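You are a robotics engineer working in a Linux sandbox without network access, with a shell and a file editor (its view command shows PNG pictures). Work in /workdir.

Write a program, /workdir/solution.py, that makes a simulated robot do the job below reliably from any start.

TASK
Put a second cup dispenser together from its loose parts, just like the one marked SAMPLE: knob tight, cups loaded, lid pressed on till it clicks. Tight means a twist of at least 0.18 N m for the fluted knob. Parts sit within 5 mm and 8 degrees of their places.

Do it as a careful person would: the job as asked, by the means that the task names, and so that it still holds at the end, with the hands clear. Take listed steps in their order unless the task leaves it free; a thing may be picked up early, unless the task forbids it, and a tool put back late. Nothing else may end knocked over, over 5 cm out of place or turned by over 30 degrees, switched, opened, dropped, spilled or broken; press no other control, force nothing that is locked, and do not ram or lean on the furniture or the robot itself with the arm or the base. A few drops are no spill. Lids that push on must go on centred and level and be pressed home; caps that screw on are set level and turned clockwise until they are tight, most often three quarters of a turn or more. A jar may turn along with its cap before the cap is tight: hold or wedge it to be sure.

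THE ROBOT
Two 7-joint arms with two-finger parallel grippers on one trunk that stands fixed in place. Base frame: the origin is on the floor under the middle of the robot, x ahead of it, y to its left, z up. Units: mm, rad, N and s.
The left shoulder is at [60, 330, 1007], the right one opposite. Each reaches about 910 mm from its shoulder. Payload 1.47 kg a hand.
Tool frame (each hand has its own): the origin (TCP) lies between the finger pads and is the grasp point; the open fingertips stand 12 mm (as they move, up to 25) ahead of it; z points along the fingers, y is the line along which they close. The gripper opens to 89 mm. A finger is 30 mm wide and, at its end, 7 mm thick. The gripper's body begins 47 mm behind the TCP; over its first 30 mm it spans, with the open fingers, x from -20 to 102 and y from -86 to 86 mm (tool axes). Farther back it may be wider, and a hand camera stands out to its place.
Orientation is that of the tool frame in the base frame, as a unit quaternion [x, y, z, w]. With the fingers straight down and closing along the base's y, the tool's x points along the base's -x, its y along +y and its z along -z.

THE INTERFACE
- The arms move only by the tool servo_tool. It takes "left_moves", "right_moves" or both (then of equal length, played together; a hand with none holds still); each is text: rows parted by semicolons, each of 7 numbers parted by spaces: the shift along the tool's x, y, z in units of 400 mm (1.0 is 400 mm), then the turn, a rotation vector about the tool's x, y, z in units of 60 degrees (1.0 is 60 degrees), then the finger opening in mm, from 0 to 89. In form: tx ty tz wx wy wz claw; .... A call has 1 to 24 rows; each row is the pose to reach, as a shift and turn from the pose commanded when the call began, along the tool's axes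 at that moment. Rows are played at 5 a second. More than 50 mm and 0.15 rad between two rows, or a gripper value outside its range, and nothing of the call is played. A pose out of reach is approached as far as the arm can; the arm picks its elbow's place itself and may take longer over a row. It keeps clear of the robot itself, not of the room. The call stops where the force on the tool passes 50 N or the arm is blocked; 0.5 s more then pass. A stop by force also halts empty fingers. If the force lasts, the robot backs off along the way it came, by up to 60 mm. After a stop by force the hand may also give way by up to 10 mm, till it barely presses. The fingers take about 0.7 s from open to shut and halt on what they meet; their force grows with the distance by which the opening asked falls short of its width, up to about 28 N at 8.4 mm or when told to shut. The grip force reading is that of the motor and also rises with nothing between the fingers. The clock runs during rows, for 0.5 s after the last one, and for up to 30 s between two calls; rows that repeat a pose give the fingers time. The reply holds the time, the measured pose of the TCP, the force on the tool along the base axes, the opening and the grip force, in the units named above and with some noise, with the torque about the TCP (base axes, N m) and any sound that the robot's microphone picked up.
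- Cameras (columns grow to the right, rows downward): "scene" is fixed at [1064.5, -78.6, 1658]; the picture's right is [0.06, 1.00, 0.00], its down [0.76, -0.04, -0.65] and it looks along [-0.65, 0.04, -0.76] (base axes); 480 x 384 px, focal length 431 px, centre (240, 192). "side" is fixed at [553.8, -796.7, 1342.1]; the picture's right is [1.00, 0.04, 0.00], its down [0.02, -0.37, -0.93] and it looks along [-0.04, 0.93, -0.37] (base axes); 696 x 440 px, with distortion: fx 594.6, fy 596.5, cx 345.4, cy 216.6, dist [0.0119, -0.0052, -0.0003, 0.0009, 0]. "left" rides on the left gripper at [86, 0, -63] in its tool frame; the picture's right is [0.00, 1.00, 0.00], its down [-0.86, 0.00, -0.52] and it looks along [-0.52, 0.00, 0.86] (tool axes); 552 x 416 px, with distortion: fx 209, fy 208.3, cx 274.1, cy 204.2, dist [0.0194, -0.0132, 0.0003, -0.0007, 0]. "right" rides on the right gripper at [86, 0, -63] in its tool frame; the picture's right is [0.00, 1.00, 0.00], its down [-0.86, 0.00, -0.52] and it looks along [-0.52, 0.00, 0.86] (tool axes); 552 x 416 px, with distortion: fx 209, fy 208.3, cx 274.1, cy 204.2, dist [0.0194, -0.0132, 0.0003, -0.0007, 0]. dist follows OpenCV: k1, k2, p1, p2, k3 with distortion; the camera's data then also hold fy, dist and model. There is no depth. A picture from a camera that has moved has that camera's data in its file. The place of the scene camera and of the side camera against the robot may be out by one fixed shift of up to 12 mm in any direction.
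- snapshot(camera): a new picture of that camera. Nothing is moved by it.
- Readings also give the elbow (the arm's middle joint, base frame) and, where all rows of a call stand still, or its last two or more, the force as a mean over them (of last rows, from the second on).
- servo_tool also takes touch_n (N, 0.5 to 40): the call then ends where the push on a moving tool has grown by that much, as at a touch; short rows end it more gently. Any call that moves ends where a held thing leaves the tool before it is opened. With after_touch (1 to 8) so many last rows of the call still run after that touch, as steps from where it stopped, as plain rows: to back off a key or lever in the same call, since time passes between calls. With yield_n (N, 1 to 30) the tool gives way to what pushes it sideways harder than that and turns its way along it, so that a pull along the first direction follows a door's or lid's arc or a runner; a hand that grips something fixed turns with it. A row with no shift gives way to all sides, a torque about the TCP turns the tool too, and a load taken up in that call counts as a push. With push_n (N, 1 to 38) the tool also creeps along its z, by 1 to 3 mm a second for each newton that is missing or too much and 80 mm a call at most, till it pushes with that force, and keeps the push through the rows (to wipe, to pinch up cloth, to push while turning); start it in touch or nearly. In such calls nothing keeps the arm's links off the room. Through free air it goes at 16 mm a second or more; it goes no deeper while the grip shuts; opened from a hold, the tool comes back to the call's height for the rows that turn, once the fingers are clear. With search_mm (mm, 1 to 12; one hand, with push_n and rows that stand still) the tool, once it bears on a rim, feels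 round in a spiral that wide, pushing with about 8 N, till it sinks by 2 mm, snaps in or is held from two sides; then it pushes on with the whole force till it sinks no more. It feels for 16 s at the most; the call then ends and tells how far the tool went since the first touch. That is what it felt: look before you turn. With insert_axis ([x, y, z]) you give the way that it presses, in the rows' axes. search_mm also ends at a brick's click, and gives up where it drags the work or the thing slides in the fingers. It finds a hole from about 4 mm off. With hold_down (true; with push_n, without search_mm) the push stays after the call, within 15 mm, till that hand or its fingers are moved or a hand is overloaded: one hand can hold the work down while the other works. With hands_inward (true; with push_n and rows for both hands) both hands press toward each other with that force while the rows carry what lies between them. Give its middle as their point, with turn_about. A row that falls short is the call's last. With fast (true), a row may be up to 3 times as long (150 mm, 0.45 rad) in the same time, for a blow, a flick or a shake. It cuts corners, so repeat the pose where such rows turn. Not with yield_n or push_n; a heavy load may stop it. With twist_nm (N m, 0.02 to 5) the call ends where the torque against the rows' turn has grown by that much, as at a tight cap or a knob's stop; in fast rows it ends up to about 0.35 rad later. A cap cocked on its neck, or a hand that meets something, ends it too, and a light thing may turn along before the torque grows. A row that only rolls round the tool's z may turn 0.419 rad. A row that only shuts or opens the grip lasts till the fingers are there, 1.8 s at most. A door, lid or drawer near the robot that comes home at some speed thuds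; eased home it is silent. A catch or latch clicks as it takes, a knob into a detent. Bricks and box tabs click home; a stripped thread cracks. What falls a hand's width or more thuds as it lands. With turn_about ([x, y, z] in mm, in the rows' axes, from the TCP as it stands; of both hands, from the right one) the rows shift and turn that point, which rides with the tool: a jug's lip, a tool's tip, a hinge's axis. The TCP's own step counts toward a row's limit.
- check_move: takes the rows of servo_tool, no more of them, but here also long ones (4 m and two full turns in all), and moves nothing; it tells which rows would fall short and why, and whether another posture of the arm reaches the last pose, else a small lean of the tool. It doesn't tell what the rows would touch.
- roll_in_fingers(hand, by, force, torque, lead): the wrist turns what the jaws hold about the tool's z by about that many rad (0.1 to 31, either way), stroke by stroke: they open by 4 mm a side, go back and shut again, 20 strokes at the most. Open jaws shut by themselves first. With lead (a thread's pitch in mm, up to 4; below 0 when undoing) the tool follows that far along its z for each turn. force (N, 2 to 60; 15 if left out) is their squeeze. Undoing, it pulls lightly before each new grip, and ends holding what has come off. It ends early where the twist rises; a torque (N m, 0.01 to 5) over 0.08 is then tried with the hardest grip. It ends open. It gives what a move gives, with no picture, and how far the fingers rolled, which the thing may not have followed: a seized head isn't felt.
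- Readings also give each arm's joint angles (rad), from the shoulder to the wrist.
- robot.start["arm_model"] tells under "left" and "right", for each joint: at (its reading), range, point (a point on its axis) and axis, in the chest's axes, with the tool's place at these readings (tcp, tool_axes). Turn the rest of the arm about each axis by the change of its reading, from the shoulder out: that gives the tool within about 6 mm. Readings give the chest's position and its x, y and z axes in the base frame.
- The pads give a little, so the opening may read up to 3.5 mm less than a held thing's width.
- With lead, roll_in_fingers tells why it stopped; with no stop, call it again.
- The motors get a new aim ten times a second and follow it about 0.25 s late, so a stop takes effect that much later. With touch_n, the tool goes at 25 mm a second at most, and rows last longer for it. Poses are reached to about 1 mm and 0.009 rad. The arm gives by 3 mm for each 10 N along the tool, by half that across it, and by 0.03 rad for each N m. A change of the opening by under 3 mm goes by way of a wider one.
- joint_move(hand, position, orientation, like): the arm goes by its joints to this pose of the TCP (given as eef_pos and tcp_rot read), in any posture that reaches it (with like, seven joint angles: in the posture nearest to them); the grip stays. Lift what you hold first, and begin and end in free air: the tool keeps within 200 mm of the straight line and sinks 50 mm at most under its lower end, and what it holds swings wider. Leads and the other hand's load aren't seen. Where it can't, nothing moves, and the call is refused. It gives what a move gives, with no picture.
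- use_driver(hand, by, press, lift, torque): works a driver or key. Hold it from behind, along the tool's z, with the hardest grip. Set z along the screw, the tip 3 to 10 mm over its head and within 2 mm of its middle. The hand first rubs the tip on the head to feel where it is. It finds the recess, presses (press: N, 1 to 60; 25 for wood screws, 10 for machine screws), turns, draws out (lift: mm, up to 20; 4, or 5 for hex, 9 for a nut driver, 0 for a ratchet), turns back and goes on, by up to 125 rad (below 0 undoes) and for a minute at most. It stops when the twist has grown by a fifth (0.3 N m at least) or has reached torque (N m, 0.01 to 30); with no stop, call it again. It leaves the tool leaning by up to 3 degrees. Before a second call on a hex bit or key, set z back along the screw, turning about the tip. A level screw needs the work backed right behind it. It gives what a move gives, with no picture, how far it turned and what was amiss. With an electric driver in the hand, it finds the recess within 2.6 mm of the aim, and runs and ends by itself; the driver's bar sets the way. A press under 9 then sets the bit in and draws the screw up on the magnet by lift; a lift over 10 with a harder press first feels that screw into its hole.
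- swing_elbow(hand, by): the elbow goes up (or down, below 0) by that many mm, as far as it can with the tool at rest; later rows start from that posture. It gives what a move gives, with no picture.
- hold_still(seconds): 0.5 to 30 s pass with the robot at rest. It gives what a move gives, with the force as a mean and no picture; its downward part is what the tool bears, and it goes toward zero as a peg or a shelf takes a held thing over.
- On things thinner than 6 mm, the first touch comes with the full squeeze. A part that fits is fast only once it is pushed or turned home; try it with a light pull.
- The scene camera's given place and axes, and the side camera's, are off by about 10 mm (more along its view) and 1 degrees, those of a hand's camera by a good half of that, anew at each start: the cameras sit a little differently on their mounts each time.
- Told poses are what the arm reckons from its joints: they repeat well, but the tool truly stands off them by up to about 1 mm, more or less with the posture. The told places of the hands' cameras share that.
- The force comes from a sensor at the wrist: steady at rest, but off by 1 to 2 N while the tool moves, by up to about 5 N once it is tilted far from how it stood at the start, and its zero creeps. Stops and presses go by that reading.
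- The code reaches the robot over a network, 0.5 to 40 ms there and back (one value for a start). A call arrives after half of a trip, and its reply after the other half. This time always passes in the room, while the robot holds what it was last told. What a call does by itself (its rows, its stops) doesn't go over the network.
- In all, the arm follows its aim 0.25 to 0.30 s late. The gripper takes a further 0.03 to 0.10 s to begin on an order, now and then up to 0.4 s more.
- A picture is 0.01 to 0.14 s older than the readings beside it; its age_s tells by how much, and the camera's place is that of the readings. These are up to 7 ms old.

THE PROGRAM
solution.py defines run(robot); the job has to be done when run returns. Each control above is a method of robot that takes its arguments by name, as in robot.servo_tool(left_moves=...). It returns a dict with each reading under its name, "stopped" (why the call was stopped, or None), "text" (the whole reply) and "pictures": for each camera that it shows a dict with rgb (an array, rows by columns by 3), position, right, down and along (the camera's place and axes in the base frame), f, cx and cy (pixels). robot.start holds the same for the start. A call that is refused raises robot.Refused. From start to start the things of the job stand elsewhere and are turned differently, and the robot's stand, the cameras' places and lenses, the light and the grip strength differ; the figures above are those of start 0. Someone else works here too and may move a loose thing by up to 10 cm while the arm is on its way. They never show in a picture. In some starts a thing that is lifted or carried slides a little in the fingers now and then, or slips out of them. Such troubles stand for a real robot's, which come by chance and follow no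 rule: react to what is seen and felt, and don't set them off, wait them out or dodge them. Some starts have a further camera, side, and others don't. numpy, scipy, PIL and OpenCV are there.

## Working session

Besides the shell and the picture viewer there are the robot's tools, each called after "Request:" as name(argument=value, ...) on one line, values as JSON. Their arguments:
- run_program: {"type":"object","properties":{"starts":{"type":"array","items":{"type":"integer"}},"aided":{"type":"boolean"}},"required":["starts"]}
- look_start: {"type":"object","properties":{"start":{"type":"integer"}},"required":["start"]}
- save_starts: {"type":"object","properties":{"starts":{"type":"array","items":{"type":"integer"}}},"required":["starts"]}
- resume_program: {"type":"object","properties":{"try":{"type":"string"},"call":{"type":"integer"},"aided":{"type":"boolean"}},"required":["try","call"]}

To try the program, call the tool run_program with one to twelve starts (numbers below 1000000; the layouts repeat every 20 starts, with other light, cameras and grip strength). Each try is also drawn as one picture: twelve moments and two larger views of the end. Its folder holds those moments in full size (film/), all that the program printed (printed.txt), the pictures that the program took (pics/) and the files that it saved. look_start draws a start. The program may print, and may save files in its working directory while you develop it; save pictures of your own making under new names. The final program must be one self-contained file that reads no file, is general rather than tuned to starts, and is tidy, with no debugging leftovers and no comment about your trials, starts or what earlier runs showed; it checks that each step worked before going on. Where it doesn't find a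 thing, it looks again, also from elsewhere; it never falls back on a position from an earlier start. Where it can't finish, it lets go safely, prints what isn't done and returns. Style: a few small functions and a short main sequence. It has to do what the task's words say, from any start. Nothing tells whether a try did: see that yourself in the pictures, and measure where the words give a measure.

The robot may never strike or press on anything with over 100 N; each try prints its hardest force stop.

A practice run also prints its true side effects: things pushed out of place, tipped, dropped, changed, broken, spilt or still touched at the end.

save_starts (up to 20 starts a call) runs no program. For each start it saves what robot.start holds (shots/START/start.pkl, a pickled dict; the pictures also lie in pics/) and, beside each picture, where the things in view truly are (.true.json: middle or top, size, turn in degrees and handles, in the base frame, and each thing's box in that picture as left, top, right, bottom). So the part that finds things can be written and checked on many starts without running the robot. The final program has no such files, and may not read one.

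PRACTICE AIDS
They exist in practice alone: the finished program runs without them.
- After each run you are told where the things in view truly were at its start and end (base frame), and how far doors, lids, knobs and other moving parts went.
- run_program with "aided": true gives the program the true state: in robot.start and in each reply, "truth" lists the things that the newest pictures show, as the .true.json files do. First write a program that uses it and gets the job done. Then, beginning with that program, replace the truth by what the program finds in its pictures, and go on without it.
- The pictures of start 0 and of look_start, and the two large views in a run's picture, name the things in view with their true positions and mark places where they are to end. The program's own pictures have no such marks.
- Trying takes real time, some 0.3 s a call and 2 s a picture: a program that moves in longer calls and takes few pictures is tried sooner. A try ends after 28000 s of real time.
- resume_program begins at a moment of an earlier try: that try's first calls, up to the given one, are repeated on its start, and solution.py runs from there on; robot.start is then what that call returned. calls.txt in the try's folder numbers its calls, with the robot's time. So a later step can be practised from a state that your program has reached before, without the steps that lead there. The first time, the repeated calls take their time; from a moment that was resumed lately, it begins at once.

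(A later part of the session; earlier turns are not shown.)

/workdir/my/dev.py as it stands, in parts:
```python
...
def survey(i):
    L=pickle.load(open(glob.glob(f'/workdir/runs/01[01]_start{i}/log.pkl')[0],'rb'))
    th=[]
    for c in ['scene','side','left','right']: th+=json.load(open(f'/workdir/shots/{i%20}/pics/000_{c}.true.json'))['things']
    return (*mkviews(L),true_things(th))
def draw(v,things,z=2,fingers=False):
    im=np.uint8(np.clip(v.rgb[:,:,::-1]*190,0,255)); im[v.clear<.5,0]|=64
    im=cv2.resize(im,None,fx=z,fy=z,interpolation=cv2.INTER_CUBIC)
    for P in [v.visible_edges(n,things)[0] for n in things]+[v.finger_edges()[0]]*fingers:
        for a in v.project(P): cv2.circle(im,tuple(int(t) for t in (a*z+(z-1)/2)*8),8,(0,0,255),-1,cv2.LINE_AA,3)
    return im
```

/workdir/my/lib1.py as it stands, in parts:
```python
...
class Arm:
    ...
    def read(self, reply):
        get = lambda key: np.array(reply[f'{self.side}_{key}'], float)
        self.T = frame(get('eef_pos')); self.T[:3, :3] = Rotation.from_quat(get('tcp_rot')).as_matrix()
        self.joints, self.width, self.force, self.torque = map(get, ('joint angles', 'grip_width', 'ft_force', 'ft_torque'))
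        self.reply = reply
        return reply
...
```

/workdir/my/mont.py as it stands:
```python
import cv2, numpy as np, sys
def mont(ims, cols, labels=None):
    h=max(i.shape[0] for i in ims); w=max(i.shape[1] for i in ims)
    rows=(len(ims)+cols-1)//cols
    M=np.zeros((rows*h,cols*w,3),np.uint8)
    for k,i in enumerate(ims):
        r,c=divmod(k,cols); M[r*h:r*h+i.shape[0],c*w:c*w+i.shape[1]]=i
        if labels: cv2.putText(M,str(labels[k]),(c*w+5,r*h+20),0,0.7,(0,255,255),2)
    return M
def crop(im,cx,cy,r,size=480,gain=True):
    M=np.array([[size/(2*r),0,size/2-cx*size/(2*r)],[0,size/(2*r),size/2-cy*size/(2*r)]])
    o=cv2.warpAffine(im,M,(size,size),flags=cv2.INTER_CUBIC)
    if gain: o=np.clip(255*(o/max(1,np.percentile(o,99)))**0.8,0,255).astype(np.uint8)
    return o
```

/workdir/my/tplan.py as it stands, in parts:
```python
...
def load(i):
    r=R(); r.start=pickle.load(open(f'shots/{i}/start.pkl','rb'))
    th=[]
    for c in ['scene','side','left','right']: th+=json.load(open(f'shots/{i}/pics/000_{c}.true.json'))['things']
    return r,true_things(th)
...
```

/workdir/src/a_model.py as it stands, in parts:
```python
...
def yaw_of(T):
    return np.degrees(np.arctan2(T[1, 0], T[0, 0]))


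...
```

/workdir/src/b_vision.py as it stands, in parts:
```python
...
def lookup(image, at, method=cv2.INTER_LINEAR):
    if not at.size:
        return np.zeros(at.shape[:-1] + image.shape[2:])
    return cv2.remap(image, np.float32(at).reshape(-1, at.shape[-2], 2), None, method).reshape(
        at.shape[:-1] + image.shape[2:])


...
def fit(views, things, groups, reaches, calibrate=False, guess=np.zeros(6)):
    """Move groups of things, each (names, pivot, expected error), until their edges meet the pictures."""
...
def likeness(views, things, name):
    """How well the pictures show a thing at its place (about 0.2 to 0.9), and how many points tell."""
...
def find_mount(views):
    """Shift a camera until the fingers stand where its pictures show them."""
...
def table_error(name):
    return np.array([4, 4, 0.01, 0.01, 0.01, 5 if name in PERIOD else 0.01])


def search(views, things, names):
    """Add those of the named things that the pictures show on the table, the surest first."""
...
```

```bash
cd /workdir && cat src/b_vision.py && cat my/dev.py my/t5.py
```

```text
# ---------------------------------------------------------------- vision

# Expected errors: x, y, z and the turns about these axes.
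BP = 0.8
MOUNT_ERROR = np.array([7, 7, 7, 0.7, 0.7, 0.7])
ON_TABLE = np.array([4, 4, 0.01, 0.01, 0.01, 5])
# Straight pieces of a finger's outline in the tool's axes, from the middle of its tip's inner edge.
FINGER = np.array([[(15, 7.9, -15), (15, 7.9, -3)], [(15, 6.5, -1.5), (15, 2, -1.5)],
                   [(13, 0.35, -1.5), (-13, 0.35, -1.5)], [(-15, 0.35, -5), (-15, 0.35, -30)]])


class View:
    """A picture of a hand camera, prepared for matching."""

    def __init__(self, arm, picture):
        self.arm, self.tool, self.opening = arm, arm.T, float(arm.width)
        self.lens = np.array([[picture['f'], 0, picture['cx'] - 0.5],
                              [0, picture.get('fy', picture['f']), picture['cy'] - 0.5], [0, 0, 1]])
        rgb = np.float32(picture['rgb'])
        maps = cv2.initUndistortRectifyMap(self.lens, np.float64(picture.get('dist', np.zeros(5))), None,
                                           self.lens, rgb.shape[1::-1], cv2.CV_32F)
        rgb = cv2.GaussianBlur(cv2.remap(rgb, *maps, cv2.INTER_CUBIC, borderMode=cv2.BORDER_REPLICATE), (0, 0), 0.7)
        self.rgb = rgb = rgb.clip(0) / np.percentile(rgb, 85)
        dx, dy = (cv2.Scharr(rgb, -1, *order, scale=1 / 32) for order in ((1, 0), (0, 1)))
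        energy = (dx * dx + dy * dy).sum(2)
        self.noise = 0.012 + 2 * np.sqrt(np.percentile(energy, 35))
        scale = cv2.dilate(energy, np.ones((3, 3))) + self.noise ** 2
        grain = np.dstack([(dx * dx - dy * dy).sum(2) / scale, 2 * (dx * dy).sum(2) / scale])
        self.grain = 1.3 * grain - BP * cv2.GaussianBlur(grain, (0, 0), 3)
        r, g, b = np.moveaxis(rgb, 2, 0)
        teal = ((np.minimum(g, b) - r) / (g + r + 0.15) * 8 - 0.7).clip(0, 1)
        dark = (3.2 - 6 * rgb.max(2)).clip(0, 1) * (1 - teal)
        self.colours = np.dstack([teal, dark, 1 - teal])
        self.mask_hand()

    @property
    def camera(self):
        return self.tool @ self.arm.camera @ self.arm.mount

    def project(self, points, T=np.eye(4)):
        M = np.float32(self.lens @ (inverse(self.camera) @ T)[..., :3, :])
        q = apply(M, np.float32(points))
        return q[..., :2] / q[..., 2:].clip(1)

    def mask_hand(self):
        self.clear = np.zeros(self.rgb.shape[:2], np.float32)
        self.clear[3:-35, 3:-3] = 1
        y, tip = self.opening / 2, fingertip(self.opening)
        finger = [(0, tip + 1), (9, tip + 1), (20, tip - 45), (0, tip - 45)]
        links = [(2, tip - 40), (35, tip - 36), (70, -65), (-5, -65)]
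        for outline, side in product((finger, links), (-1, 1)):
            corners = [(x, side * (y + out - 1), z) for out, z in outline for x in (-16, 16)]
            cv2.fillConvexPoly(self.clear, cv2.convexHull(np.int32(self.project(corners, self.tool))), 0)
        self.clear = cv2.erode(self.clear, np.ones((5, 5)))

    def eye_in(self, T):
        return (inverse(T) @ self.camera)[:3, 3]

    def unhidden(self, name, points, things):
        """Which points of a thing neither the hand nor another thing hides."""
        seen = lookup(self.clear, self.project(points, things[name])) > 0.9
        for other, T in things.items():
            if other != name:
                seen[seen] = ~hidden(other, apply(inverse(T) @ things[name], points[seen]), self.eye_in(T))
        return seen

    def visible_edges(self, name, things):
        T = things[name]
        points, tangents = edges(name, self.eye_in(T), np.linalg.norm(self.eye_in(T)) / 70)
        seen = self.unhidden(name, points, things)
        return apply(T, points[seen]), tangents[seen] @ T[:3, :3].T

    def finger_edges(self):
        outline = FINGER + [0, self.opening / 2, fingertip(self.opening)]
        points, tangents = joined(segment(p * [1, side, 1], q * [1, side, 1], 1.0)
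                                  for side in (-1, 1) for p, q in outline)
        return apply(self.tool, points), tangents @ self.tool[:3, :3].T

    def edge_match(self, points, tangents, T=np.eye(4)):
        """Sum of how well edges run along the tangents (-1 to 1 each), and how many points count."""
        at = self.project(points, T)
        u, v = np.moveaxis(self.project(points + tangents, T) - at, -1, 0)
        grain, clear = lookup(self.grain, at), lookup(self.clear, at)
        match = (grain[..., 0] * (v * v - u * u) - grain[..., 1] * 2 * u * v) / (u * u + v * v + 1e-3)
        return (match * clear).sum(-1), clear.sum(-1)

    def colour_match(self, points, colours, T):
        at = self.project(points, T)
        match, clear = lookup(self.colours, at)[..., np.arange(len(colours)), colours], lookup(self.clear, at)
        return (match * clear).sum(-1), clear.sum(-1)

    def edge_errors(self, points, tangents, reach):
        """For each point: pixels to the nearest edge, their change with the point, and a weight."""
        at = self.project(points)
        normal = (self.project(points + tangents) - at)[:, ::-1] * [1, -1]
        normal /= np.linalg.norm(normal, axis=1, keepdims=True) + 1e-9
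        across = np.arange(-reach - 0.75, reach + 0.8, 0.25)
        profile = lookup(self.rgb, at[:, None] + normal[:, None] * across[:, None], cv2.INTER_CUBIC)
        slope = np.linalg.norm(profile[:, 4:] - profile[:, :-4], axis=2)
        peaks = slope[:, 1:-1] * (slope[:, 1:-1] >= np.maximum(slope[:, 2:], slope[:, :-2]))
        peaks, across = peaks / (peaks + 2 * self.noise), across[3:-3]
        best = (peaks * np.exp(-1.5 * (across / reach) ** 2)).argmax(1)
        change = np.stack([((self.project(points + step) - at) * normal).sum(1) for step in np.eye(3)], 1)
        return across[best], change, peaks[np.arange(len(best)), best] ** 2


def lookup(image, at, method=cv2.INTER_LINEAR):
    if not at.size:
        return np.zeros(at.shape[:-1] + image.shape[2:])
    return cv2.remap(image, np.float32(at).reshape(-1, at.shape[-2], 2), None, method).reshape(
        at.shape[:-1] + image.shape[2:])


def mean_match(sums, doubt):
    total, count = np.sum(sums, 0)
    return total / (count + doubt)


def lever(points, change, pivot):
    """How the errors change as the points shift along and turn about the pivot's axes."""
    return np.c_[change @ pivot[:3, :3], np.radians(np.cross(points - pivot[:3, 3], change)) @ pivot[:3, :3]]


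def fit(views, things, groups, reaches, calibrate=False, guess=np.zeros(6)):
    """Move groups of things, each (names, pivot, expected error), until their edges meet the pictures."""
    arms = list({view.arm: None for view in views}) if calibrate else []
    sigma = np.concatenate([group[2] for group in groups] + [MOUNT_ERROR for _ in arms])
    state = np.array([guess for _ in groups] + [offset(arm.mount) for arm in arms])
    first = dict(things)

    def adopt():
        for (names, pivot, _), six in zip(groups, state):
            things.update({name: pivot @ nudge(six) @ inverse(pivot) @ first[name] for name in names})
        for arm, six in zip(arms, state[len(groups):]):
            arm.mount = nudge(six)

    adopt()
    for reach in reaches:
        rows = []
        for view in views:
            seen = [(k, *view.visible_edges(name, things)) for k, group in enumerate(groups) for name in group[0]]
            for k, points, tangents in seen + [(None, *view.finger_edges())] * calibrate:
                error, change, weight = view.edge_errors(points, tangents, reach)
                J = np.zeros((len(points),) + state.shape)
                if k is not None:
                    J[:, k] = lever(points, change, groups[k][1] @ frame(state[k, :3]))
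                if calibrate:
                    J[:, len(groups) + arms.index(view.arm)] = -lever(points, change, view.camera)
                rows.append((error, J.reshape(len(points), state.size), weight))
        error, J, weight = joined(rows)
        step = np.zeros(state.size)
        for _ in range(8):
            JW = J.T * (0.3 * weight / (1 + ((error - J @ step) / (0.35 * reach)) ** 2) ** 2)
            step = np.linalg.solve(JW @ J + np.diag(sigma ** -2.0), JW @ error - state.ravel() / sigma ** 2)
        state += step.reshape(-1, 6)
        adopt()


def likeness(views, things, name):
    """How well the pictures show a thing at its place (about 0.2 to 0.9), and how many points tell."""
    edge_sums, colour_sums = [], []
    for view in views:
        edge_sums.append(view.edge_match(*view.visible_edges(name, things)))
        points, colours = colour_points(name)
        seen = view.unhidden(name, points, things)
        colour_sums.append(view.colour_match(points[seen], colours[seen], things[name]))
    return mean_match(edge_sums, 5), mean_match(colour_sums, 1e-3), np.sum(edge_sums, 0)[1]


def align(views, things, names, pivot, error):
    """Fit things as one body: try many poses within the expected error, then refine the best."""
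    trials = np.random.default_rng(0).normal(size=(5 * 8 ** np.sum(error > 0.6), 6)) * (error > 0.6)
    moves = pivot @ nudge(trials * error) @ inverse(pivot)
    score = mean_match([view.edge_match(*view.visible_edges(name, things), moves)
                        for view in views for name in names], 20)
    best = (score - 0.004 * (trials ** 2).sum(1)).argmax()
    fit(views, things, [(names, pivot, error)], (2.5, 2, 2), guess=trials[best] * error)


def grid(*axes):
    return np.stack(np.meshgrid(*axes), -1).reshape(-1, len(axes))


def find_mount(views):
    """Shift a camera until the fingers stand where its pictures show them."""
    shifts = grid(np.arange(-14, 14.1), np.arange(-14, 14.1), np.arange(-26, 26.1, 2))
    score = sum(view.edge_match(*view.finger_edges(), frame(-shifts @ view.camera[:3, :3].T))[0] for view in views)
    views[0].arm.mount = frame(shifts[score.argmax()])
    fit(views, {}, [], (5, 4, 3, 2), calibrate=True)
    for view in views:
        view.mask_hand()


def candidates(views, name, things, count=6):
    """The likeliest upright places of a thing in the part of the work area that is still free."""
    step = 9 if name in ('base', 'sample', 'scanner') else 5 if name in PERIOD else 3
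    spots = grid(*(np.arange(*span, step) for span in WORK_AREA), TABLE)
    spots = spots[is_free(spots, things)]
    colours, outline = colour_points(name), edges(name, HIGH_ABOVE, 2.5 * step)
    places, scores = [], []
    for yaw in np.arange(0, PERIOD.get(name, 1), 15):
        T = frame(spots, UP * yaw)
        colour = mean_match([view.colour_match(*colours, T) for view in views], len(colours[0]) / 2)
        likely = colour > 0.6 * colour.max()
        edge = mean_match([view.edge_match(*outline, T[likely]) for view in views], len(outline[0]))
        places.append(T[likely])
        scores.append(colour[likely] * (edge + 0.1))
    places, scores = np.concatenate(places), np.concatenate(scores)
    for _ in range(count):
        best = places[scores.argmax()]
        yield best
        scores[np.linalg.norm(places[:, :3, 3] - best[:3, 3], axis=1) < 25] = -1


def is_free(spots, things):
    return np.all([distance(name, T, spots + 8 * UP) > 8 for name, T in things.items()] + [spots[..., 0] > 0], 0)


def table_error(name):
    return np.array([4, 4, 0.01, 0.01, 0.01, 5 if name in PERIOD else 0.01])


def search(views, things, names):
    """Add those of the named things that the pictures show on the table, the surest first."""
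    finds = []
    for name in names:
        for T in candidates(views, name, things):
            trial = {**things, name: T}
            align(views, trial, [name], T, table_error(name))
            edge, colour, _ = likeness(views, trial, name)
            finds.append((edge * colour ** 0.5, name, trial[name]))
    for score, name, T in sorted(finds, key=lambda find: -find[0]):
        if name not in things and is_free(T[:3, 3], things):
            things[name] = T
    return finds

import pickle,time,sys,glob,json
sys.path.insert(0,'/workdir/my')
from mont import *
exec(open('/workdir/src/a_model.py').read()+open('/workdir/src/b_vision.py').read())
np.set_printoptions(suppress=True,precision=2,linewidth=160)
NAMES = {'dispenser base': ('base', 24), 'drip dish': ('dish', 0), 'square column': ('column', 0), 'ring bracket': ('bracket', 25.5), 'collar': ('collar', 0),
  'clear tube': ('tube', 0), 'cup stack': ('cups', 0), 'fluted knob': ('knob', 0), 'dispenser lid': ('lid', 0), 'sample cup dispenser': ('sample', 23),'pocket scanner':('scanner',0)}
def true_things(truth):
    out = {}
    for t in truth:
        if t['name'] in NAMES:
            n, off = NAMES[t['name']]
            out[n] = frame([*t['centre'][:2], t['foot_top_z'][0]], UP*(t['yaw'] + 90)) @ frame([-off, 0, 0])
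    return out
class FA:
    def __init__(s): s.mount=np.eye(4); s.camera=nudge(np.array([86.1,0,-62.9,-24.4,-24.4,87.57]))
def mkviews(L,arms=None):
    arms=arms or {'left':FA(),'right':FA()}; V=[]
    for l in L:
        a=arms[l['cam']]; a.T=l['T']; a.width=l['width']; V.append(View(a,l['pic']))
    return V,arms
def survey(i):
    L=pickle.load(open(glob.glob(f'/workdir/runs/01[01]_start{i}/log.pkl')[0],'rb'))
    th=[]
    for c in ['scene','side','left','right']: th+=json.load(open(f'/workdir/shots/{i%20}/pics/000_{c}.true.json'))['things']
    return (*mkviews(L),true_things(th))
def draw(v,things,z=2,fingers=False):
    im=np.uint8(np.clip(v.rgb[:,:,::-1]*190,0,255)); im[v.clear<.5,0]|=64
    im=cv2.resize(im,None,fx=z,fy=z,interpolation=cv2.INTER_CUBIC)
    for P in [v.visible_edges(n,things)[0] for n in things]+[v.finger_edges()[0]]*fingers:
        for a in v.project(P): cv2.circle(im,tuple(int(t) for t in (a*z+(z-1)/2)*8),8,(0,0,255),-1,cv2.LINE_AA,3)
    return im
exec(open('my/dev.py').read())
BP=float(sys.argv[1]); OUT={}
for i in map(int,sys.argv[2:]):
    V,arms,tr=survey(i); t0=time.time()
    for a in arms.values():
        vs=[v for v in V if v.arm is a]
        for v in vs: v.clear[:]=1
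        find_mount(vs)
    th={}; line=''; F=[]
    for ns in [['base','sample'],['bracket','tube','knob','scanner','cups'],['collar','lid','dish','column']]:
        F+=search(V,th,ns)
        fit(V,th,[([n],th[n],table_error(n)) for n in th if n not in('sample','scanner')],(3,2,2),True)
    for n in th:
        R=[f for f in F if f[1]==n]; d=[np.linalg.norm((r[2]-tr.get(n,th[n]))[:3,3]) for r in R]; err=np.linalg.norm((th[n]-tr.get(n,th[n]))[:3,3])
        good=max([r[0] for r,x in zip(R,d) if x<6],default=0); bad=max([r[0] for r,x in zip(R,d) if x>25],default=0)
        OUT.setdefault(n,[]).append((good,bad,err,abs(wrap(yaw_of(th[n])-yaw_of(tr.get(n,th[n])),PERIOD.get(n,1e-3)))))
        if err>2.5 or good<bad*1.3: line+=f' {n[:4]} {good:.2f}/{bad:.2f} {err:.1f}'
    print(i,int(time.time()-t0),line,th['scanner'][:2,3],flush=True)
for n,o in OUT.items(): o=np.array(o); print(n,'good',o[:,0].mean().round(2),o[:,0].min().round(2),'bad',o[:,1].mean().round(2),o[:,1].max().round(2),'err',np.median(o[:,2]).round(1),o[:,2].max().round(1),'yaw',o[:,3].max().round(1))
```

```bash
cd /workdir && cat my/lib1.py && cat my/e4.py my/e6.py
```

```text
import pickle
import cv2
import numpy as np
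from scipy.spatial.transform import Rotation

TABLE = 900.0
UP = np.array([0.0, 0.0, 1.0])
ARM_X = 72.0
def ring(radius, z0, z1, x=0.0): return (True, x, radius, radius, z0, z1)
def block(hx, hy, z0, z1, x=0.0): return (False, x, hx, hy, z0, z1)
SHAPES = {
 'base': [block(70, 55, 0, 16, 24), ring(34.5, 16, 21), block(15, 15, 16, 61, ARM_X)],
 'dish': [ring(29, 0, 18)],
 'column': [block(11, 11, 0, 144), ring(3, 144, 162)],
 'bracket': [ring(36, 0, 17.5), block(13, 14, 0, 17.5, 45), block(15, 15, 0, 23.5, ARM_X)],
 'knob': [ring(14, 0, 17)],
 'collar': [ring(29, 0, 17.5), ring(33.5, 17.5, 35)],
 'tube': [ring(29, 0, 75)],
 'cups': [ring(19, 0, 50), ring(25, 50, 136)],
 'lid': [ring(33, 0, 12), ring(10.5, 12, 30)],
 'sample': [block(71, 55, 0, 25, 23), ring(36, 100, 262), block(15, 15, 0, 190, ARM_X), block(30,15,140,170,45)],
}
# part: grip x, width, lowest fingertip height, symmetry, seat x, seat z, entry z
JOB = {
 'dish': (0, 58, 7, 0, 0, 16, 21),
 'column': (0, 22, 105, 90, ARM_X, 16, 61),
 'bracket': (ARM_X, 30, 3, 360, 0, 143, 178),
 'knob': (0, 27, 2, 0, ARM_X, 166, 178),
 'collar': (0, 67, 19.5, 0, 0, 143, 161),
 'tube': (0, 58, 45, 0, 0, 165, 178),
 'cups': (0, 50, 112, 0, 0, 104, 240),
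 'lid': (0, 21, 14.5, 0, 0, 232, 240),
}
def frame(pos, yaw=0.0):
    T = np.eye(4); T[:3, :3] = Rotation.from_euler('z', yaw, degrees=True).as_matrix(); T[:3, 3] = pos
    return T
def yaw_of(T): return np.degrees(np.arctan2(T[1, 0], T[0, 0]))
def apply(T, P): return P @ np.swapaxes(T[..., :3, :3], -1, -2) + T[..., None, :3, 3]
def wrap(a, period=360.0): return (a + period / 2) % period - period / 2
def tool_frames(poses):
    poses = np.asarray(poses, float)
    h, t = np.radians(poses[..., 3]), np.radians(poses[..., 4])
    d = np.stack([np.cos(h), np.sin(h), 0 * h], -1)
    x = d * np.cos(t)[..., None] + UP * np.sin(t)[..., None]
    z = d * np.sin(t)[..., None] - UP * np.cos(t)[..., None]
    T = np.zeros(poses.shape[:-1] + (4, 4)); T[..., 3, 3] = 1
    T[..., :3, :] = np.stack([x, np.cross(z, x), z, poses[..., :3]], -1)
    return T
def fingertip(width): return np.sqrt(55 ** 2 - (width / 2 - 9) ** 2) - 30
def hand_spheres(width):
    tip, y = fingertip(width), width / 2
    half = [(x, y + 4, z, 4) for x in (-11, 0, 11) for z in (tip - 4, tip - 14, tip - 26)]
    half += [(x, y + 9, tip - 40, 11) for x in (-6, 6)] + [(0, y + 24, tip - 58, 14), (0, y / 2 + 50, -72, 14)]
    half += [(0, 25, -72, 26), (0, 0, -72, 26), (0, 20, -110, 38)]
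    rest = [(-42, 0, -97, 28), (92, 0, -72, 24), (58, 0, -96, 12), (0, 0, -150, 54), (0, 0, -195, 50), (0, 0, -240, 52)]
    return np.array(half + [(x, -y, z, r) for x, y, z, r in half] + rest)
def part_spheres(name):
    out = []
    for round_, x, a, b, z0, z1 in SHAPES[name]:
        r = min(6, a, (z1 - z0) / 2); t = np.linspace(0, 2 * np.pi, 12 if a > 16 else 8, endpoint=False)
        for z in np.linspace(z0 + r, z1 - r, int((z1 - z0) / 25) + 2):
            out += [(x + (a - r) * np.cos(u) * (1 if round_ else 1.3), (b - r) * np.sin(u) * (1 if round_ else 1.3), z, r) for u in t]
    return np.array(out)
def distance(name, T, P):
    Q = (P - T[:3, 3]) @ T[:3, :3]; best = np.inf
    for round_, x, a, b, z0, z1 in SHAPES[name]:
        dx, dy = np.abs(Q[..., 0] - x), np.abs(Q[..., 1])
        side = np.maximum(np.hypot(dx, dy) - a, 0) if round_ else np.hypot(np.maximum(dx - a, 0), np.maximum(dy - b, 0))
        best = np.minimum(best, np.hypot(side, np.maximum(np.abs(Q[..., 2] - (z0 + z1) / 2) - (z1 - z0) / 2, 0)))
    return best

class Arm:
    def __init__(self, robot, side):
        self.robot, self.side, self.sign = robot, side, 1 if side == 'left' else -1
        model = robot.start['arm_model'][side]
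        axes, origin = np.array(robot.start['chest axes']), np.array(robot.start['chest position'])
        self.at, self.limits = np.array(model['at']), np.array(model['range']).T
        self.points, self.axes = np.array(model['point']) @ axes + origin, np.array(model['axis']) @ axes
        self.tool0 = frame(np.array(model['tcp']) @ axes + origin)
        self.tool0[:3, :3] = (np.array(model['tool_axes']) @ axes).T
        self.opening = 89.0
        self.read(robot.start)
    def read(self, reply):
        get = lambda key: np.array(reply[f'{self.side}_{key}'], float)
        self.T = frame(get('eef_pos')); self.T[:3, :3] = Rotation.from_quat(get('tcp_rot')).as_matrix()
        self.joints, self.width, self.force, self.torque = map(get, ('joint angles', 'grip_width', 'ft_force', 'ft_torque'))
        self.reply = reply
        return reply
    def bearing(self, P):
        d = np.asarray(P)[..., :2] - self.points[0, :2]
        return np.degrees(np.arctan2(d[..., 1], d[..., 0]))
    def unwind(self, poses):
        poses = np.array(poses, float); b = self.bearing(poses)
        poses[..., 3] = b + wrap(poses[..., 3] - b)
        return poses
    @property
    def pose(self):
        x, y, z = self.T[:3, :3].T; h = np.arctan2(y[0], -y[1])
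        return self.unwind([*self.T[:3, 3], np.degrees(h), np.degrees(np.arctan2(x[2], -z[2]))])
    def links(self, q):
        T = np.tile(np.eye(4), (len(q), 1, 1)); points, axes = [], []
        for point, axis, turn in zip(self.points, self.axes, (q - self.at).T):
            points.append(T[:, :3, :3] @ point + T[:, :3, 3]); axes.append(T[:, :3, :3] @ axis)
            step = np.tile(np.eye(4), (len(q), 1, 1))
            step[:, :3, :3] = Rotation.from_rotvec(np.outer(turn, axis)).as_matrix()
            step[:, :3, 3] = point - step[:, :3, :3] @ point
            T = T @ step
        return T @ self.tool0, np.stack(points, 1), np.stack(axes, 1)
    def solve(self, poses):
        goal, bearing = tool_frames(poses), self.bearing(poses)
        q = np.tile([0, -0.1, 0, 1.6, 0, 1.4, 0], (len(poses), 1))
        twist = np.radians(poses[:, 3] - bearing) * self.sign
        q[:, 0], q[:, 2], q[:, 6] = -self.sign * np.radians(bearing) - 0.2 * twist, 0.2 * twist, twist
        for _ in range(14):
            T, points, axes = self.links(q)
            turn = Rotation.from_matrix(goal[:, :3, :3] @ T[:, :3, :3].swapaxes(1, 2)).as_rotvec()
            error = np.c_[(goal - T)[:, :3, 3] / 300, turn]
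            J = np.concatenate([np.cross(axes, T[:, None, :3, 3] - points) / 300, axes], 2)
            dq = (J @ np.linalg.solve(J.swapaxes(1, 2) @ J + 1e-3 * np.eye(6), error[..., None]))[..., 0]
            q = np.clip(q + dq / np.maximum(1, np.abs(dq).max(1) / 0.5)[:, None], self.limits[0] + 0.12, self.limits[1] - 0.12)
        return q, (np.linalg.norm(error, axis=1) < 3e-3) & (q[:, 3] > 0.62)
    def arm_spheres(self, q):
        T, points, axes = self.links(q)
        elbow, wrist, across = points[:, 3], points[:, 5], axes[:, 5]
        fore = axes[:, 4] * np.sign(np.sum(axes[:, 4] * (wrist - elbow), 1))[:, None]
        centres = [wrist + s * across for s in (-55, 0, 55)] + [wrist - s * fore for s in (60, 120, 180, 240, 300)] + [elbow]
        return np.stack(centres, 1), np.array([52, 55, 52, 85, 70, 58, 55, 55, 80.0])
    def clearance(self, poses, things, width, held=None, grasped=None):
        """held: (name, part frame in the tool frame)"""
        shape, poses = poses.shape[:-1], poses.reshape(-1, 5)
        q, reached = self.solve(poses); T = tool_frames(poses); hand = hand_spheres(width)
        if held:
            part = part_spheres(held[0]); hand = np.r_[hand, np.c_[apply(held[1], part[:, :3]), part[:, 3]]]
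        centres, radii = self.arm_spheres(q)
        P, radii = np.concatenate([apply(T, hand[:, :3]), centres], 1), np.r_[hand[:, 3], radii]
        gap = P[..., 2] - TABLE + 15 * (radii < 12)
        for name, where in things.items():
            if name != grasped: gap = np.minimum(gap, distance(name, where, P))
        return np.where(reached, (gap - radii).min(1), -200).reshape(shape)
    def send(self, frames, **options):
        rows = []
        for T in np.linalg.inv(self.T) @ frames:
            row = [*T[:3, 3] / 400, *Rotation.from_matrix(T[:3, :3]).as_rotvec(degrees=True) / 60, self.opening]
            rows.append(' '.join(f'{v:.5f}' for v in row))
        return self.read(self.robot.servo_tool(**{self.side + '_moves': ';'.join(rows)}, **options))
    def move(self, *waypoints, step=40, **options):
        path = sample_path([self.pose, *waypoints], step)[1:]
        path = np.r_[path, path[-1:]]
        for first in range(0, len(path), 22):
            r=self.send(tool_frames(path[first:first + 22]), **options)
            if r['stopped']: return False
        return True
    def grip(self, opening):
        self.opening = opening
        self.send(np.array([self.T]))
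    def say(s, tag='',full=False):
        r=s.reply
        extra={k:str(v)[:100] for k,v in r.items() if not k.startswith(('left','right','chest','stopped ')) and k not in('text','truth','pictures','time_s') and v is not None}
        print(f"{tag:14s} {s.side[0]} t={r.get('time_s')} pose={s.pose.round(1)} F={s.force} T={s.torque} w={s.width} gf={r.get(s.side+'_gripper_force')}",extra or '')

def sample_path(waypoints, step):
    out = [waypoints[0]]
    for a, b in zip(waypoints, waypoints[1:]):
        d = np.subtract(b, a)
        n = int(np.ceil(max(np.linalg.norm(d[:3]), 6 * np.hypot(*d[3:]), 1e-3) / step))
        out += [a + d * k / n for k in range(1, n + 1)]
    return np.array(out)
def raised(poses, dz): return np.asarray(poses) + np.multiply.outer(dz, [0, 0, 1, 0, 0])
def route(arm, goal, things, held=None):
    start = arm.pose; paths = []
    for z in np.arange(0, 330, 30) + max(start[2], goal[2]):
        for pull in (0, 0.15, 0.3):
            corners = [np.r_[p[:2] + pull * (arm.points[0, :2] - p[:2]), z, p[3:]] for p in (start, goal)]
            paths.append([start, *corners, goal])
    samples = [sample_path(p, 20) for p in paths]
    gaps = np.split(arm.clearance(np.concatenate(samples), things, arm.opening if not held else float(arm.width), held), np.cumsum([len(s) for s in samples])[:-1])
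    score = [min(g.min(), 25) + np.minimum(g - 25, 0).sum() * 0.1 - 0.15 * len(g) for g in gaps]
    k = int(np.argmax(score)); print('  route gap', gaps[k].min().round(), 'z', paths[k][1][2].round())
    return paths[k][1:]
def grasp_poses(name, T, headings, tilt):
    gx, width, low = JOB[name][:3]; t = np.radians(tilt)
    anchor = apply(T, np.array([[gx, 0, low + 8 * np.cos(t) + 15 * abs(np.sin(t))]]))[0]
    poses = np.c_[np.tile(anchor, (len(headings), 1)), headings, np.full(len(headings), tilt)]
    poses[:, :3] -= tool_frames(poses)[:, :3, 2] * (fingertip(width) - 8)
    return poses
def seat(name, things):
    return things['base'] @ frame([JOB[name][4], 0, JOB[name][5]])
def plan(arms, name, things):
    gx, width, low, period, sx, sz, entry = JOB[name]
    turns = np.arange(0, 360, {0: 15, 90: 90, 360: 180}[period]); options = []
    ideal = {'column': 15, 'bracket': 10, 'knob': 0, 'dish': 10, 'collar': 15, 'lid': 15}.get(name, 30)
    for arm in arms:
        for tilt in (-10, 0, 10, 20, 30, 40, 50):
            ends = []
            for T, rise, w in ((things[name], 50, min(89, width + 24)), (seat(name, things), entry - sz + 15, min(89, width + 12))):
                poses = arm.unwind(grasp_poses(name, T, yaw_of(T) + turns, tilt))
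                line = poses[:, None] + raised(np.zeros(5), np.linspace(0, rise, 4))
                others = {k: v for k, v in things.items() if k != name and not (T is not things[name] and k == {'dish': 'base', 'bracket': 'column', 'knob': 'bracket', 'collar': 'bracket','cups':'tube'}.get(name))}
                gap = arm.clearance(line, others, w).min(1)
                ends.append((poses, 4 * np.minimum(gap, 8) + np.minimum(gap, 25) - np.abs(poses[:, 3] - arm.bearing(poses)) / 12, gap))
            (A, a, ga), (B, b, gb) = ends
            total = a[:, None] + b - abs(tilt - ideal) / 2 - np.abs(A[:, None, 3] - B[:, 3]) / 40
            if period == 360: total[0, 1] = total[1, 0] = -1e4
            i, j = np.unravel_index(total.argmax(), total.shape)
            options.append((total[i, j], arm, A[i], B[j], ga[i], gb[j]))
    best = max(options, key=lambda o: o[0])
    print('plan', name, best[1].side, best[2].round(), best[3].round(), 'gaps', np.round(best[4:]))
    return best[1:4]
NAMES = {'dispenser base': ('base', 24), 'drip dish': ('dish', 0), 'square column': ('column', 0), 'ring bracket': ('bracket', 25.5), 'collar': ('collar', 0),
  'clear tube': ('tube', 0), 'cup stack': ('cups', 0), 'fluted knob': ('knob', 0), 'dispenser lid': ('lid', 0), 'sample cup dispenser': ('sample', 23)}
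def true_things(truth):
    out = {}
    for t in truth:
        if t['name'] in NAMES:
            n, off = NAMES[t['name']]
            out[n] = frame([*t['centre'][:2], t['foot_top_z'][0]], t['yaw'] + 90) @ frame([-off, 0, 0])
    return out
import time
np.set_printoptions(suppress=True)
LOG=[]
def snap(arm,tag):
    pic=arm.robot.snapshot(camera=arm.side)['pictures'][arm.side]
    LOG.append(dict(tag=tag,cam=arm.side,pic=pic,T=arm.T,q=arm.joints,width=arm.width,truth=arm.robot.hold_still(seconds=0.5).get('truth')))
    pickle.dump(LOG,open('log.pkl','wb'))
    return LOG[-1]['truth']
def show(truth,name):
    print('      ',' | '.join(f"{t['name']} {t['centre']} {t['yaw']} {t['tilt']} {t['foot_top_z']}" for t in truth if NAMES.get(t['name'],[0])[0] in (name,'base')))
def park(arm,things):
    arm.move(*route(arm,arm.unwind([250,arm.sign*400,1270,0,0]),things))
def run(robot):
    t0=time.time()
    arms=[Arm(robot,'left'),Arm(robot,'right')]
    robot.snapshot(camera='scene')
    things=true_things(robot.hold_still(seconds=0.5)['truth']); print(list(things))
    arm=last=arms[1]; arm.opening=40
    for k in range(3):
        r=arm.read(robot.roll_in_fingers(hand=arm.side,by=25.0,force=25,torque=0.25,lead=1.0)); arm.say('roll'); show(r['truth'],'knob'); print(time.time()-t0)
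        if r['fingers rolled']<24: break
    arm.move(raised(arm.pose,60),step=20)
    for name in list(JOB)[4:]:
        gx, width, low, period, sx, sz, entry = JOB[name]
        arm,A,B=plan(arms,name,things)
        if last and last is not arm: park(last,things)
        last=arm
        arm.opening=min(89,width+24)
        arm.move(*route(arm,raised(A,60),things))
        T0=things[name]; things.update(true_things(snap(arm,name+' hover')))
        if np.linalg.norm(T0[:3,3]-things[name][:3,3])>3: print('MOVED',T0[:3,3],things[name][:3,3])
        for attempt in range(2):
            A=arm.unwind(grasp_poses(name,things[name],A[3:4],A[4])[0])
            arm.move(A,step=20); arm.grip(0); arm.say('grip')
            held=(name,np.linalg.inv(arm.T)@things.pop(name))
            arm.move(raised(A,50),step=20); show(snap(arm,name+' lifted'),name)
            B=arm.unwind(grasp_poses(name,seat(name,things),B[3:4],B[4])[0])
            top=raised(B,entry-sz+15)
            arm.move(*route(arm,top,things,held)); arm.move(top); arm.say('above'); tr=snap(arm,name+' above'); show(tr,name)
            if [t['tilt'] for t in tr if NAMES.get(t['name'],[0])[0]==name][0]<3 or attempt: break
            arm.move(*route(arm,raised(A,40),things,held)); arm.move(A,step=4,touch_n=4); arm.grip(min(89,width+24)); things[name]=true_things(arm.reply['truth'])[name]; show(arm.reply['truth'],name)
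        arm.move(raised(B,entry-sz+4)); 
        end=raised(B,-8 if name!='cups' else 240-104-112+2)
        arm.move(end,step=4,touch_n=6); arm.say('touch'); print('      short',(arm.pose-B).round(1)); show(arm.reply['truth'],name)
        if name!='cups':
            for n in ([12] if name!='lid' else [8,12,16,20,25,30]):
                arm.send(np.array([arm.T]*8),push_n=n,insert_axis=list(-arm.T[2,:3])); arm.say('push'); print('      short',(arm.pose-B).round(1)); show(arm.reply['truth'],name)
        arm.grip(min(89,width+14)); arm.say('open')
        arm.move(raised(arm.pose,60),step=20); tr=snap(arm,name+' done'); show(tr,name); things[name]=seat(name,things); things['base']=true_things(tr).get('base',things['base'])
        print(time.time()-t0)
    park(last,things)
LOG=[]
def run(robot):
    arms=[Arm(robot,'left'),Arm(robot,'right')]
    truth=robot.start.get('truth')
    for arm in arms:
        LOG.append(dict(tag='start',cam=arm.side,pic=robot.start['pictures'][arm.side],T=arm.T,width=arm.width,truth=truth))
    for arm in arms:
        s=arm.sign; here=arm.pose; h=180+90*s
        here[3]=180
        for k,path in enumerate(([raised(here,max(0,1240-here[2])),[420,s*190,1250,h,30]],[[450,s*150,1250,180+180*s,30]])):
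            start=here if k==0 else last
            pts=sample_path([np.array(start,float)]+[np.array(p,float) for p in path],48)[1:]; pts=np.r_[pts,pts[-1:]]
            arm.send(tool_frames(pts)); last=path[-1]
            pic=robot.snapshot(camera=arm.side)['pictures'][arm.side]
            LOG.append(dict(tag=f'v{k}',cam=arm.side,pic=pic,T=arm.T,width=arm.width,truth=truth))
    pickle.dump(LOG,open('log.pkl','wb'))
```

```bash
cd /workdir && python3 - <<'E'
s=open('src/b_vision.py').read()
old=s[s.index("def lookup("):s.index("def mean_match")]
new='''def lookup(image, at, method=cv2.INTER_LINEAR):
    """The image's values at the given pixels."""
    flat = np.float32(at).reshape(-1, 2)
    padded = np.pad(flat, ((0, 1024 - len(flat) % 1024), (0, 0))).reshape(-1, 1024, 2)
    values = cv2.remap(image, padded, None, method).reshape((-1,) + image.shape[2:])
    return values[:len(flat)].reshape(at.shape[:-1] + image.shape[2:])


'''
s=s.replace(old,new)
open('src/b_vision.py','w').write(s)
E
export OMP_NUM_THREADS=1 OPENBLAS_NUM_THREADS=1
(python3 my/t5.py 0.8 $(seq 20 29) > /tmp/a.txt 2>&1 & python3 my/t5.py 0.8 $(seq 30 39) > /tmp/b.txt 2>&1; wait; cat /tmp/a.txt /tmp/b.txt)
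```

```text
20 33  scan 0.14/0.12 0.0 [224.09  98.61]
21 34  scan 0.05/0.05 0.0 [217.56 121.73]
22 33  scan 0.12/0.10 0.0 [787.27 -94.75]
23 33  dish 0.34/0.26 0.3 colu 0.27/0.22 0.7 [807.89  -8.49]
24 33  [ 718.41 -229.02]
25 32  [808.8  -77.57]
26 33  [808.23  -8.34]
27 33  samp 0.19/0.06 2.7 dish 0.33/0.27 1.1 [ 718.66 -228.52]
28 33  dish 0.35/0.27 1.0 [810.77 -80.35]
29 33  [222.93 196.18]
base good 0.31 0.26 bad 0.17 0.21 err 0.8 1.2 yaw 0.6
sample good 0.28 0.19 bad 0.09 0.14 err 0.7 2.7 yaw 2.5
knob good 0.53 0.47 bad 0.11 0.14 err 0.6 1.5 yaw 0.0
bracket good 0.44 0.36 bad 0.09 0.16 err 0.8 1.6 yaw 0.5
tube good 0.45 0.36 bad 0.02 0.08 err 0.8 1.8 yaw 0.0
cups good 0.42 0.36 bad 0.13 0.16 err 0.6 1.9 yaw 0.0
scanner good 0.23 0.05 bad 0.14 0.26 err 0.0 0.0 yaw 0.0
lid good 0.51 0.49 bad 0.23 0.25 err 0.6 1.6 yaw 0.0
column good 0.43 0.27 bad 0.19 0.36 err 0.8 1.4 yaw 12.5
dish good 0.36 0.33 bad 0.26 0.28 err 0.8 1.2 yaw 0.0
collar good 0.33 0.31 bad 0.2 0.22 err 1.2 2.5 yaw 0.0
30 33  [773.16 -44.42]
31 34  scan 0.00/0.10 16.0 [ 650.11 -277.88]
32 32  dish 0.36/0.28 0.5 [808.67  -8.85]
33 33  dish 0.33/0.26 0.8 [810.22 -82.4 ]
34 34  scan 0.00/0.28 355.8 coll 0.30/0.24 0.7 [ 218.94 -101.71]
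35 33  samp 0.24/0.07 4.2 scan 0.32/0.31 0.0 colu 0.23/0.27 346.9 [ 697.98 -229.52]
36 33  coll 0.30/0.23 1.8 [773.56  26.56]
37 32  [808.6  -78.76]
38 34  dish 0.32/0.26 0.5 colu 0.00/0.21 351.7 [ 717.16 -228.01]
39 33  scan 0.16/0.14 0.0 dish 0.36/0.28 0.2 [271.06  90.91]
base good 0.33 0.28 bad 0.17 0.21 err 0.7 1.3 yaw 0.6
sample good 0.27 0.23 bad 0.11 0.14 err 0.9 4.2 yaw 0.7
knob good 0.55 0.43 bad 0.11 0.15 err 0.8 1.3 yaw 0.0
tube good 0.45 0.3 bad 0.02 0.07 err 1.1 1.8 yaw 0.0
bracket good 0.45 0.37 bad 0.09 0.14 err 1.0 1.4 yaw 0.6
cups good 0.4 0.35 bad 0.12 0.18 err 0.9 1.5 yaw 0.0
scanner good 0.21 0.0 bad 0.17 0.31 err 0.0 355.8 yaw 89.8
lid good 0.52 0.48 bad 0.23 0.25 err 0.8 1.2 yaw 0.0
column good 0.39 0.0 bad 0.22 0.32 err 0.7 351.7 yaw 39.9
dish good 0.36 0.32 bad 0.25 0.28 err 0.5 1.0 yaw 0.0
collar good 0.33 0.3 bad 0.21 0.24 err 0.9 1.9 yaw 0.0
```

```bash
cd /workdir && cat my/t10.py my/mont.py; cat > my/t11.py <<'E'
exec(open('my/dev.py').read())
i=int(sys.argv[1])
V,arms,tr=survey(i)
for a in arms.values():
    vs=[v for v in V if v.arm is a]
    for v in vs: v.clear[:]=1
    find_mount(vs)
th={}; F=[]
for ns in [['base','sample'],['bracket','tube','knob','scanner','cups'],['collar','lid','dish','column']]:
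    F+=search(V,th,ns)
    fit(V,th,[([n],th[n],table_error(n)) for n in th if n not in('sample','scanner')],(3,2,2),True)
for f in F:
    if f[1] in sys.argv[2:]: print(f[1],round(f[0],2),f[2][:3,3],round(yaw_of(f[2])))
for n in sys.argv[2:]:
    if n in tr: print('true',n,tr[n][:3,3],yaw_of(tr[n]),likeness(V,{**th,n:tr[n]},n),[np.round(likeness([v],{**th,n:tr[n]},n),2) for v in V])
ims=[draw(v,th,z=1) for v in V]
cv2.imwrite('my/a.png',np.vstack([np.hstack(ims[:3]),np.hstack(ims[3:])]))
E
python3 my/t11.py 38 column scanner
```

```text
exec(open('my/dev.py').read())
V,arms,tr=survey(int(sys.argv[1]))
for a in arms.values():
    vs=[v for v in V if v.arm is a]
    for v in vs: v.clear[:]=1
    find_mount(vs)
print({k:v[:2,3] for k,v in tr.items()})
cv2.imwrite('my/a.png',mont([draw(v,tr,2)[:620,100:1000] for v in V],2))
import cv2, numpy as np, sys
def mont(ims, cols, labels=None):
    h=max(i.shape[0] for i in ims); w=max(i.shape[1] for i in ims)
    rows=(len(ims)+cols-1)//cols
    M=np.zeros((rows*h,cols*w,3),np.uint8)
    for k,i in enumerate(ims):
        r,c=divmod(k,cols); M[r*h:r*h+i.shape[0],c*w:c*w+i.shape[1]]=i
        if labels: cv2.putText(M,str(labels[k]),(c*w+5,r*h+20),0,0.7,(0,255,255),2)
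    return M
def crop(im,cx,cy,r,size=480,gain=True):
    M=np.array([[size/(2*r),0,size/2-cx*size/(2*r)],[0,size/(2*r),size/2-cy*size/(2*r)]])
    o=cv2.warpAffine(im,M,(size,size),flags=cv2.INTER_CUBIC)
    if gain: o=np.clip(255*(o/max(1,np.percentile(o,99)))**0.8,0,255).astype(np.uint8)
    return o
scanner 0.33 [ 717.16 -228.01  900.  ] 0
scanner 0.24 [ 697.04 -227.99  900.  ] 0
scanner 0.17 [ 750.33 -228.37  900.  ] 0
scanner 0.05 [ 220.87 -147.89  900.  ] 102
scanner 0.04 [ 217.75 -102.33  900.  ] 60
scanner 0.09 [ 226.96 -185.18  900.  ] 90
column 0.18 [574.67 -99.26 900.  ] 59
column 0.21 [ 560.47 -129.43  900.  ] 13
column 0.12 [ 544.63 -105.06  900.  ] 59
column 0.21 [ 349.82 -398.6   900.  ] 16
column 0.12 [ 573.61 -144.85  900.  ] 2
column 0.15 [ 590.35 -118.44  900.  ] 17
true column [ 563. -118.  900.] -34.00000000000001 (np.float32(0.4092961), np.float32(0.9995535), np.float32(502.9297)) [array([ 0.39,  1.  , 47.93], dtype=float32), array([ 0.43,  1.  , 95.  ], dtype=float32), array([ 0.48,  1.  , 81.  ], dtype=float32), array([ 0.49,  1.  , 83.  ], dtype=float32), array([ 0.31,  1.  , 98.  ], dtype=float32), array([ 0.27,  1.  , 98.  ], dtype=float32)]
true scanner [ 716. -230.  900.] 0.0 (np.float32(0.448574), np.float32(0.7282665), np.float32(271.0)) [array([ 0.21,  0.  , 19.  ], dtype=float32), array([ 0.5 ,  0.83, 63.  ], dtype=float32), array([ 0.39,  0.56, 26.  ], dtype=float32), array([ 0.31,  0.75, 35.  ], dtype=float32), array([ 0.45,  0.82, 56.  ], dtype=float32), array([ 0.42,  0.79, 72.  ], dtype=float32)]
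```

View /workdir/my/a.png

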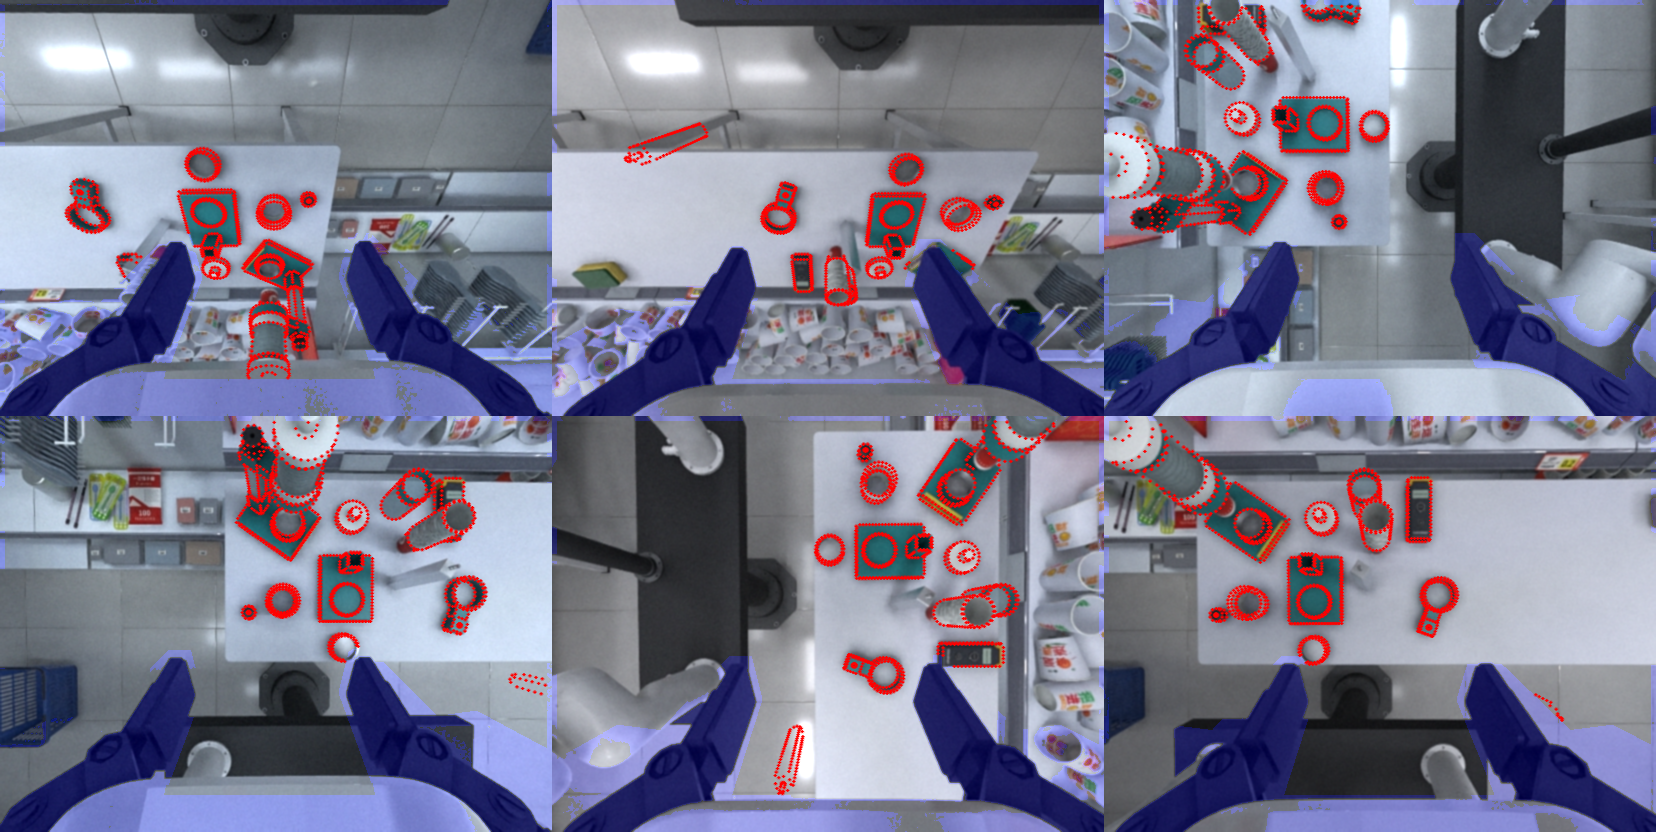

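```bash
cd /workdir && python3 - <<'E'
import json,glob
for i in range(20):
    th={}
    for c in ['scene','side','left','right']:
        try:
            for t in json.load(open(f'shots/{i}/pics/000_{c}.true.json'))['things']: th[t['name']]=t
        except FileNotFoundError: pass
    known=['dispenser base','drip dish','square column','ring bracket','collar','clear tube','cup stack','fluted knob','dispenser lid','sample cup dispenser']
    print(i,[(n,t['centre'],t.get('size'),t['yaw']) for n,t in th.items() if n not in known and 'cup' not in n and t['centre'][2]<1000 and t['centre'][2]>890][:5])
E
```

```text
0 []
1 []
2 []
3 []
4 []
5 []
6 []Traceback (most recent call last):
  File "<stdin>", line 9, in <module>
KeyError: 'yaw'
```

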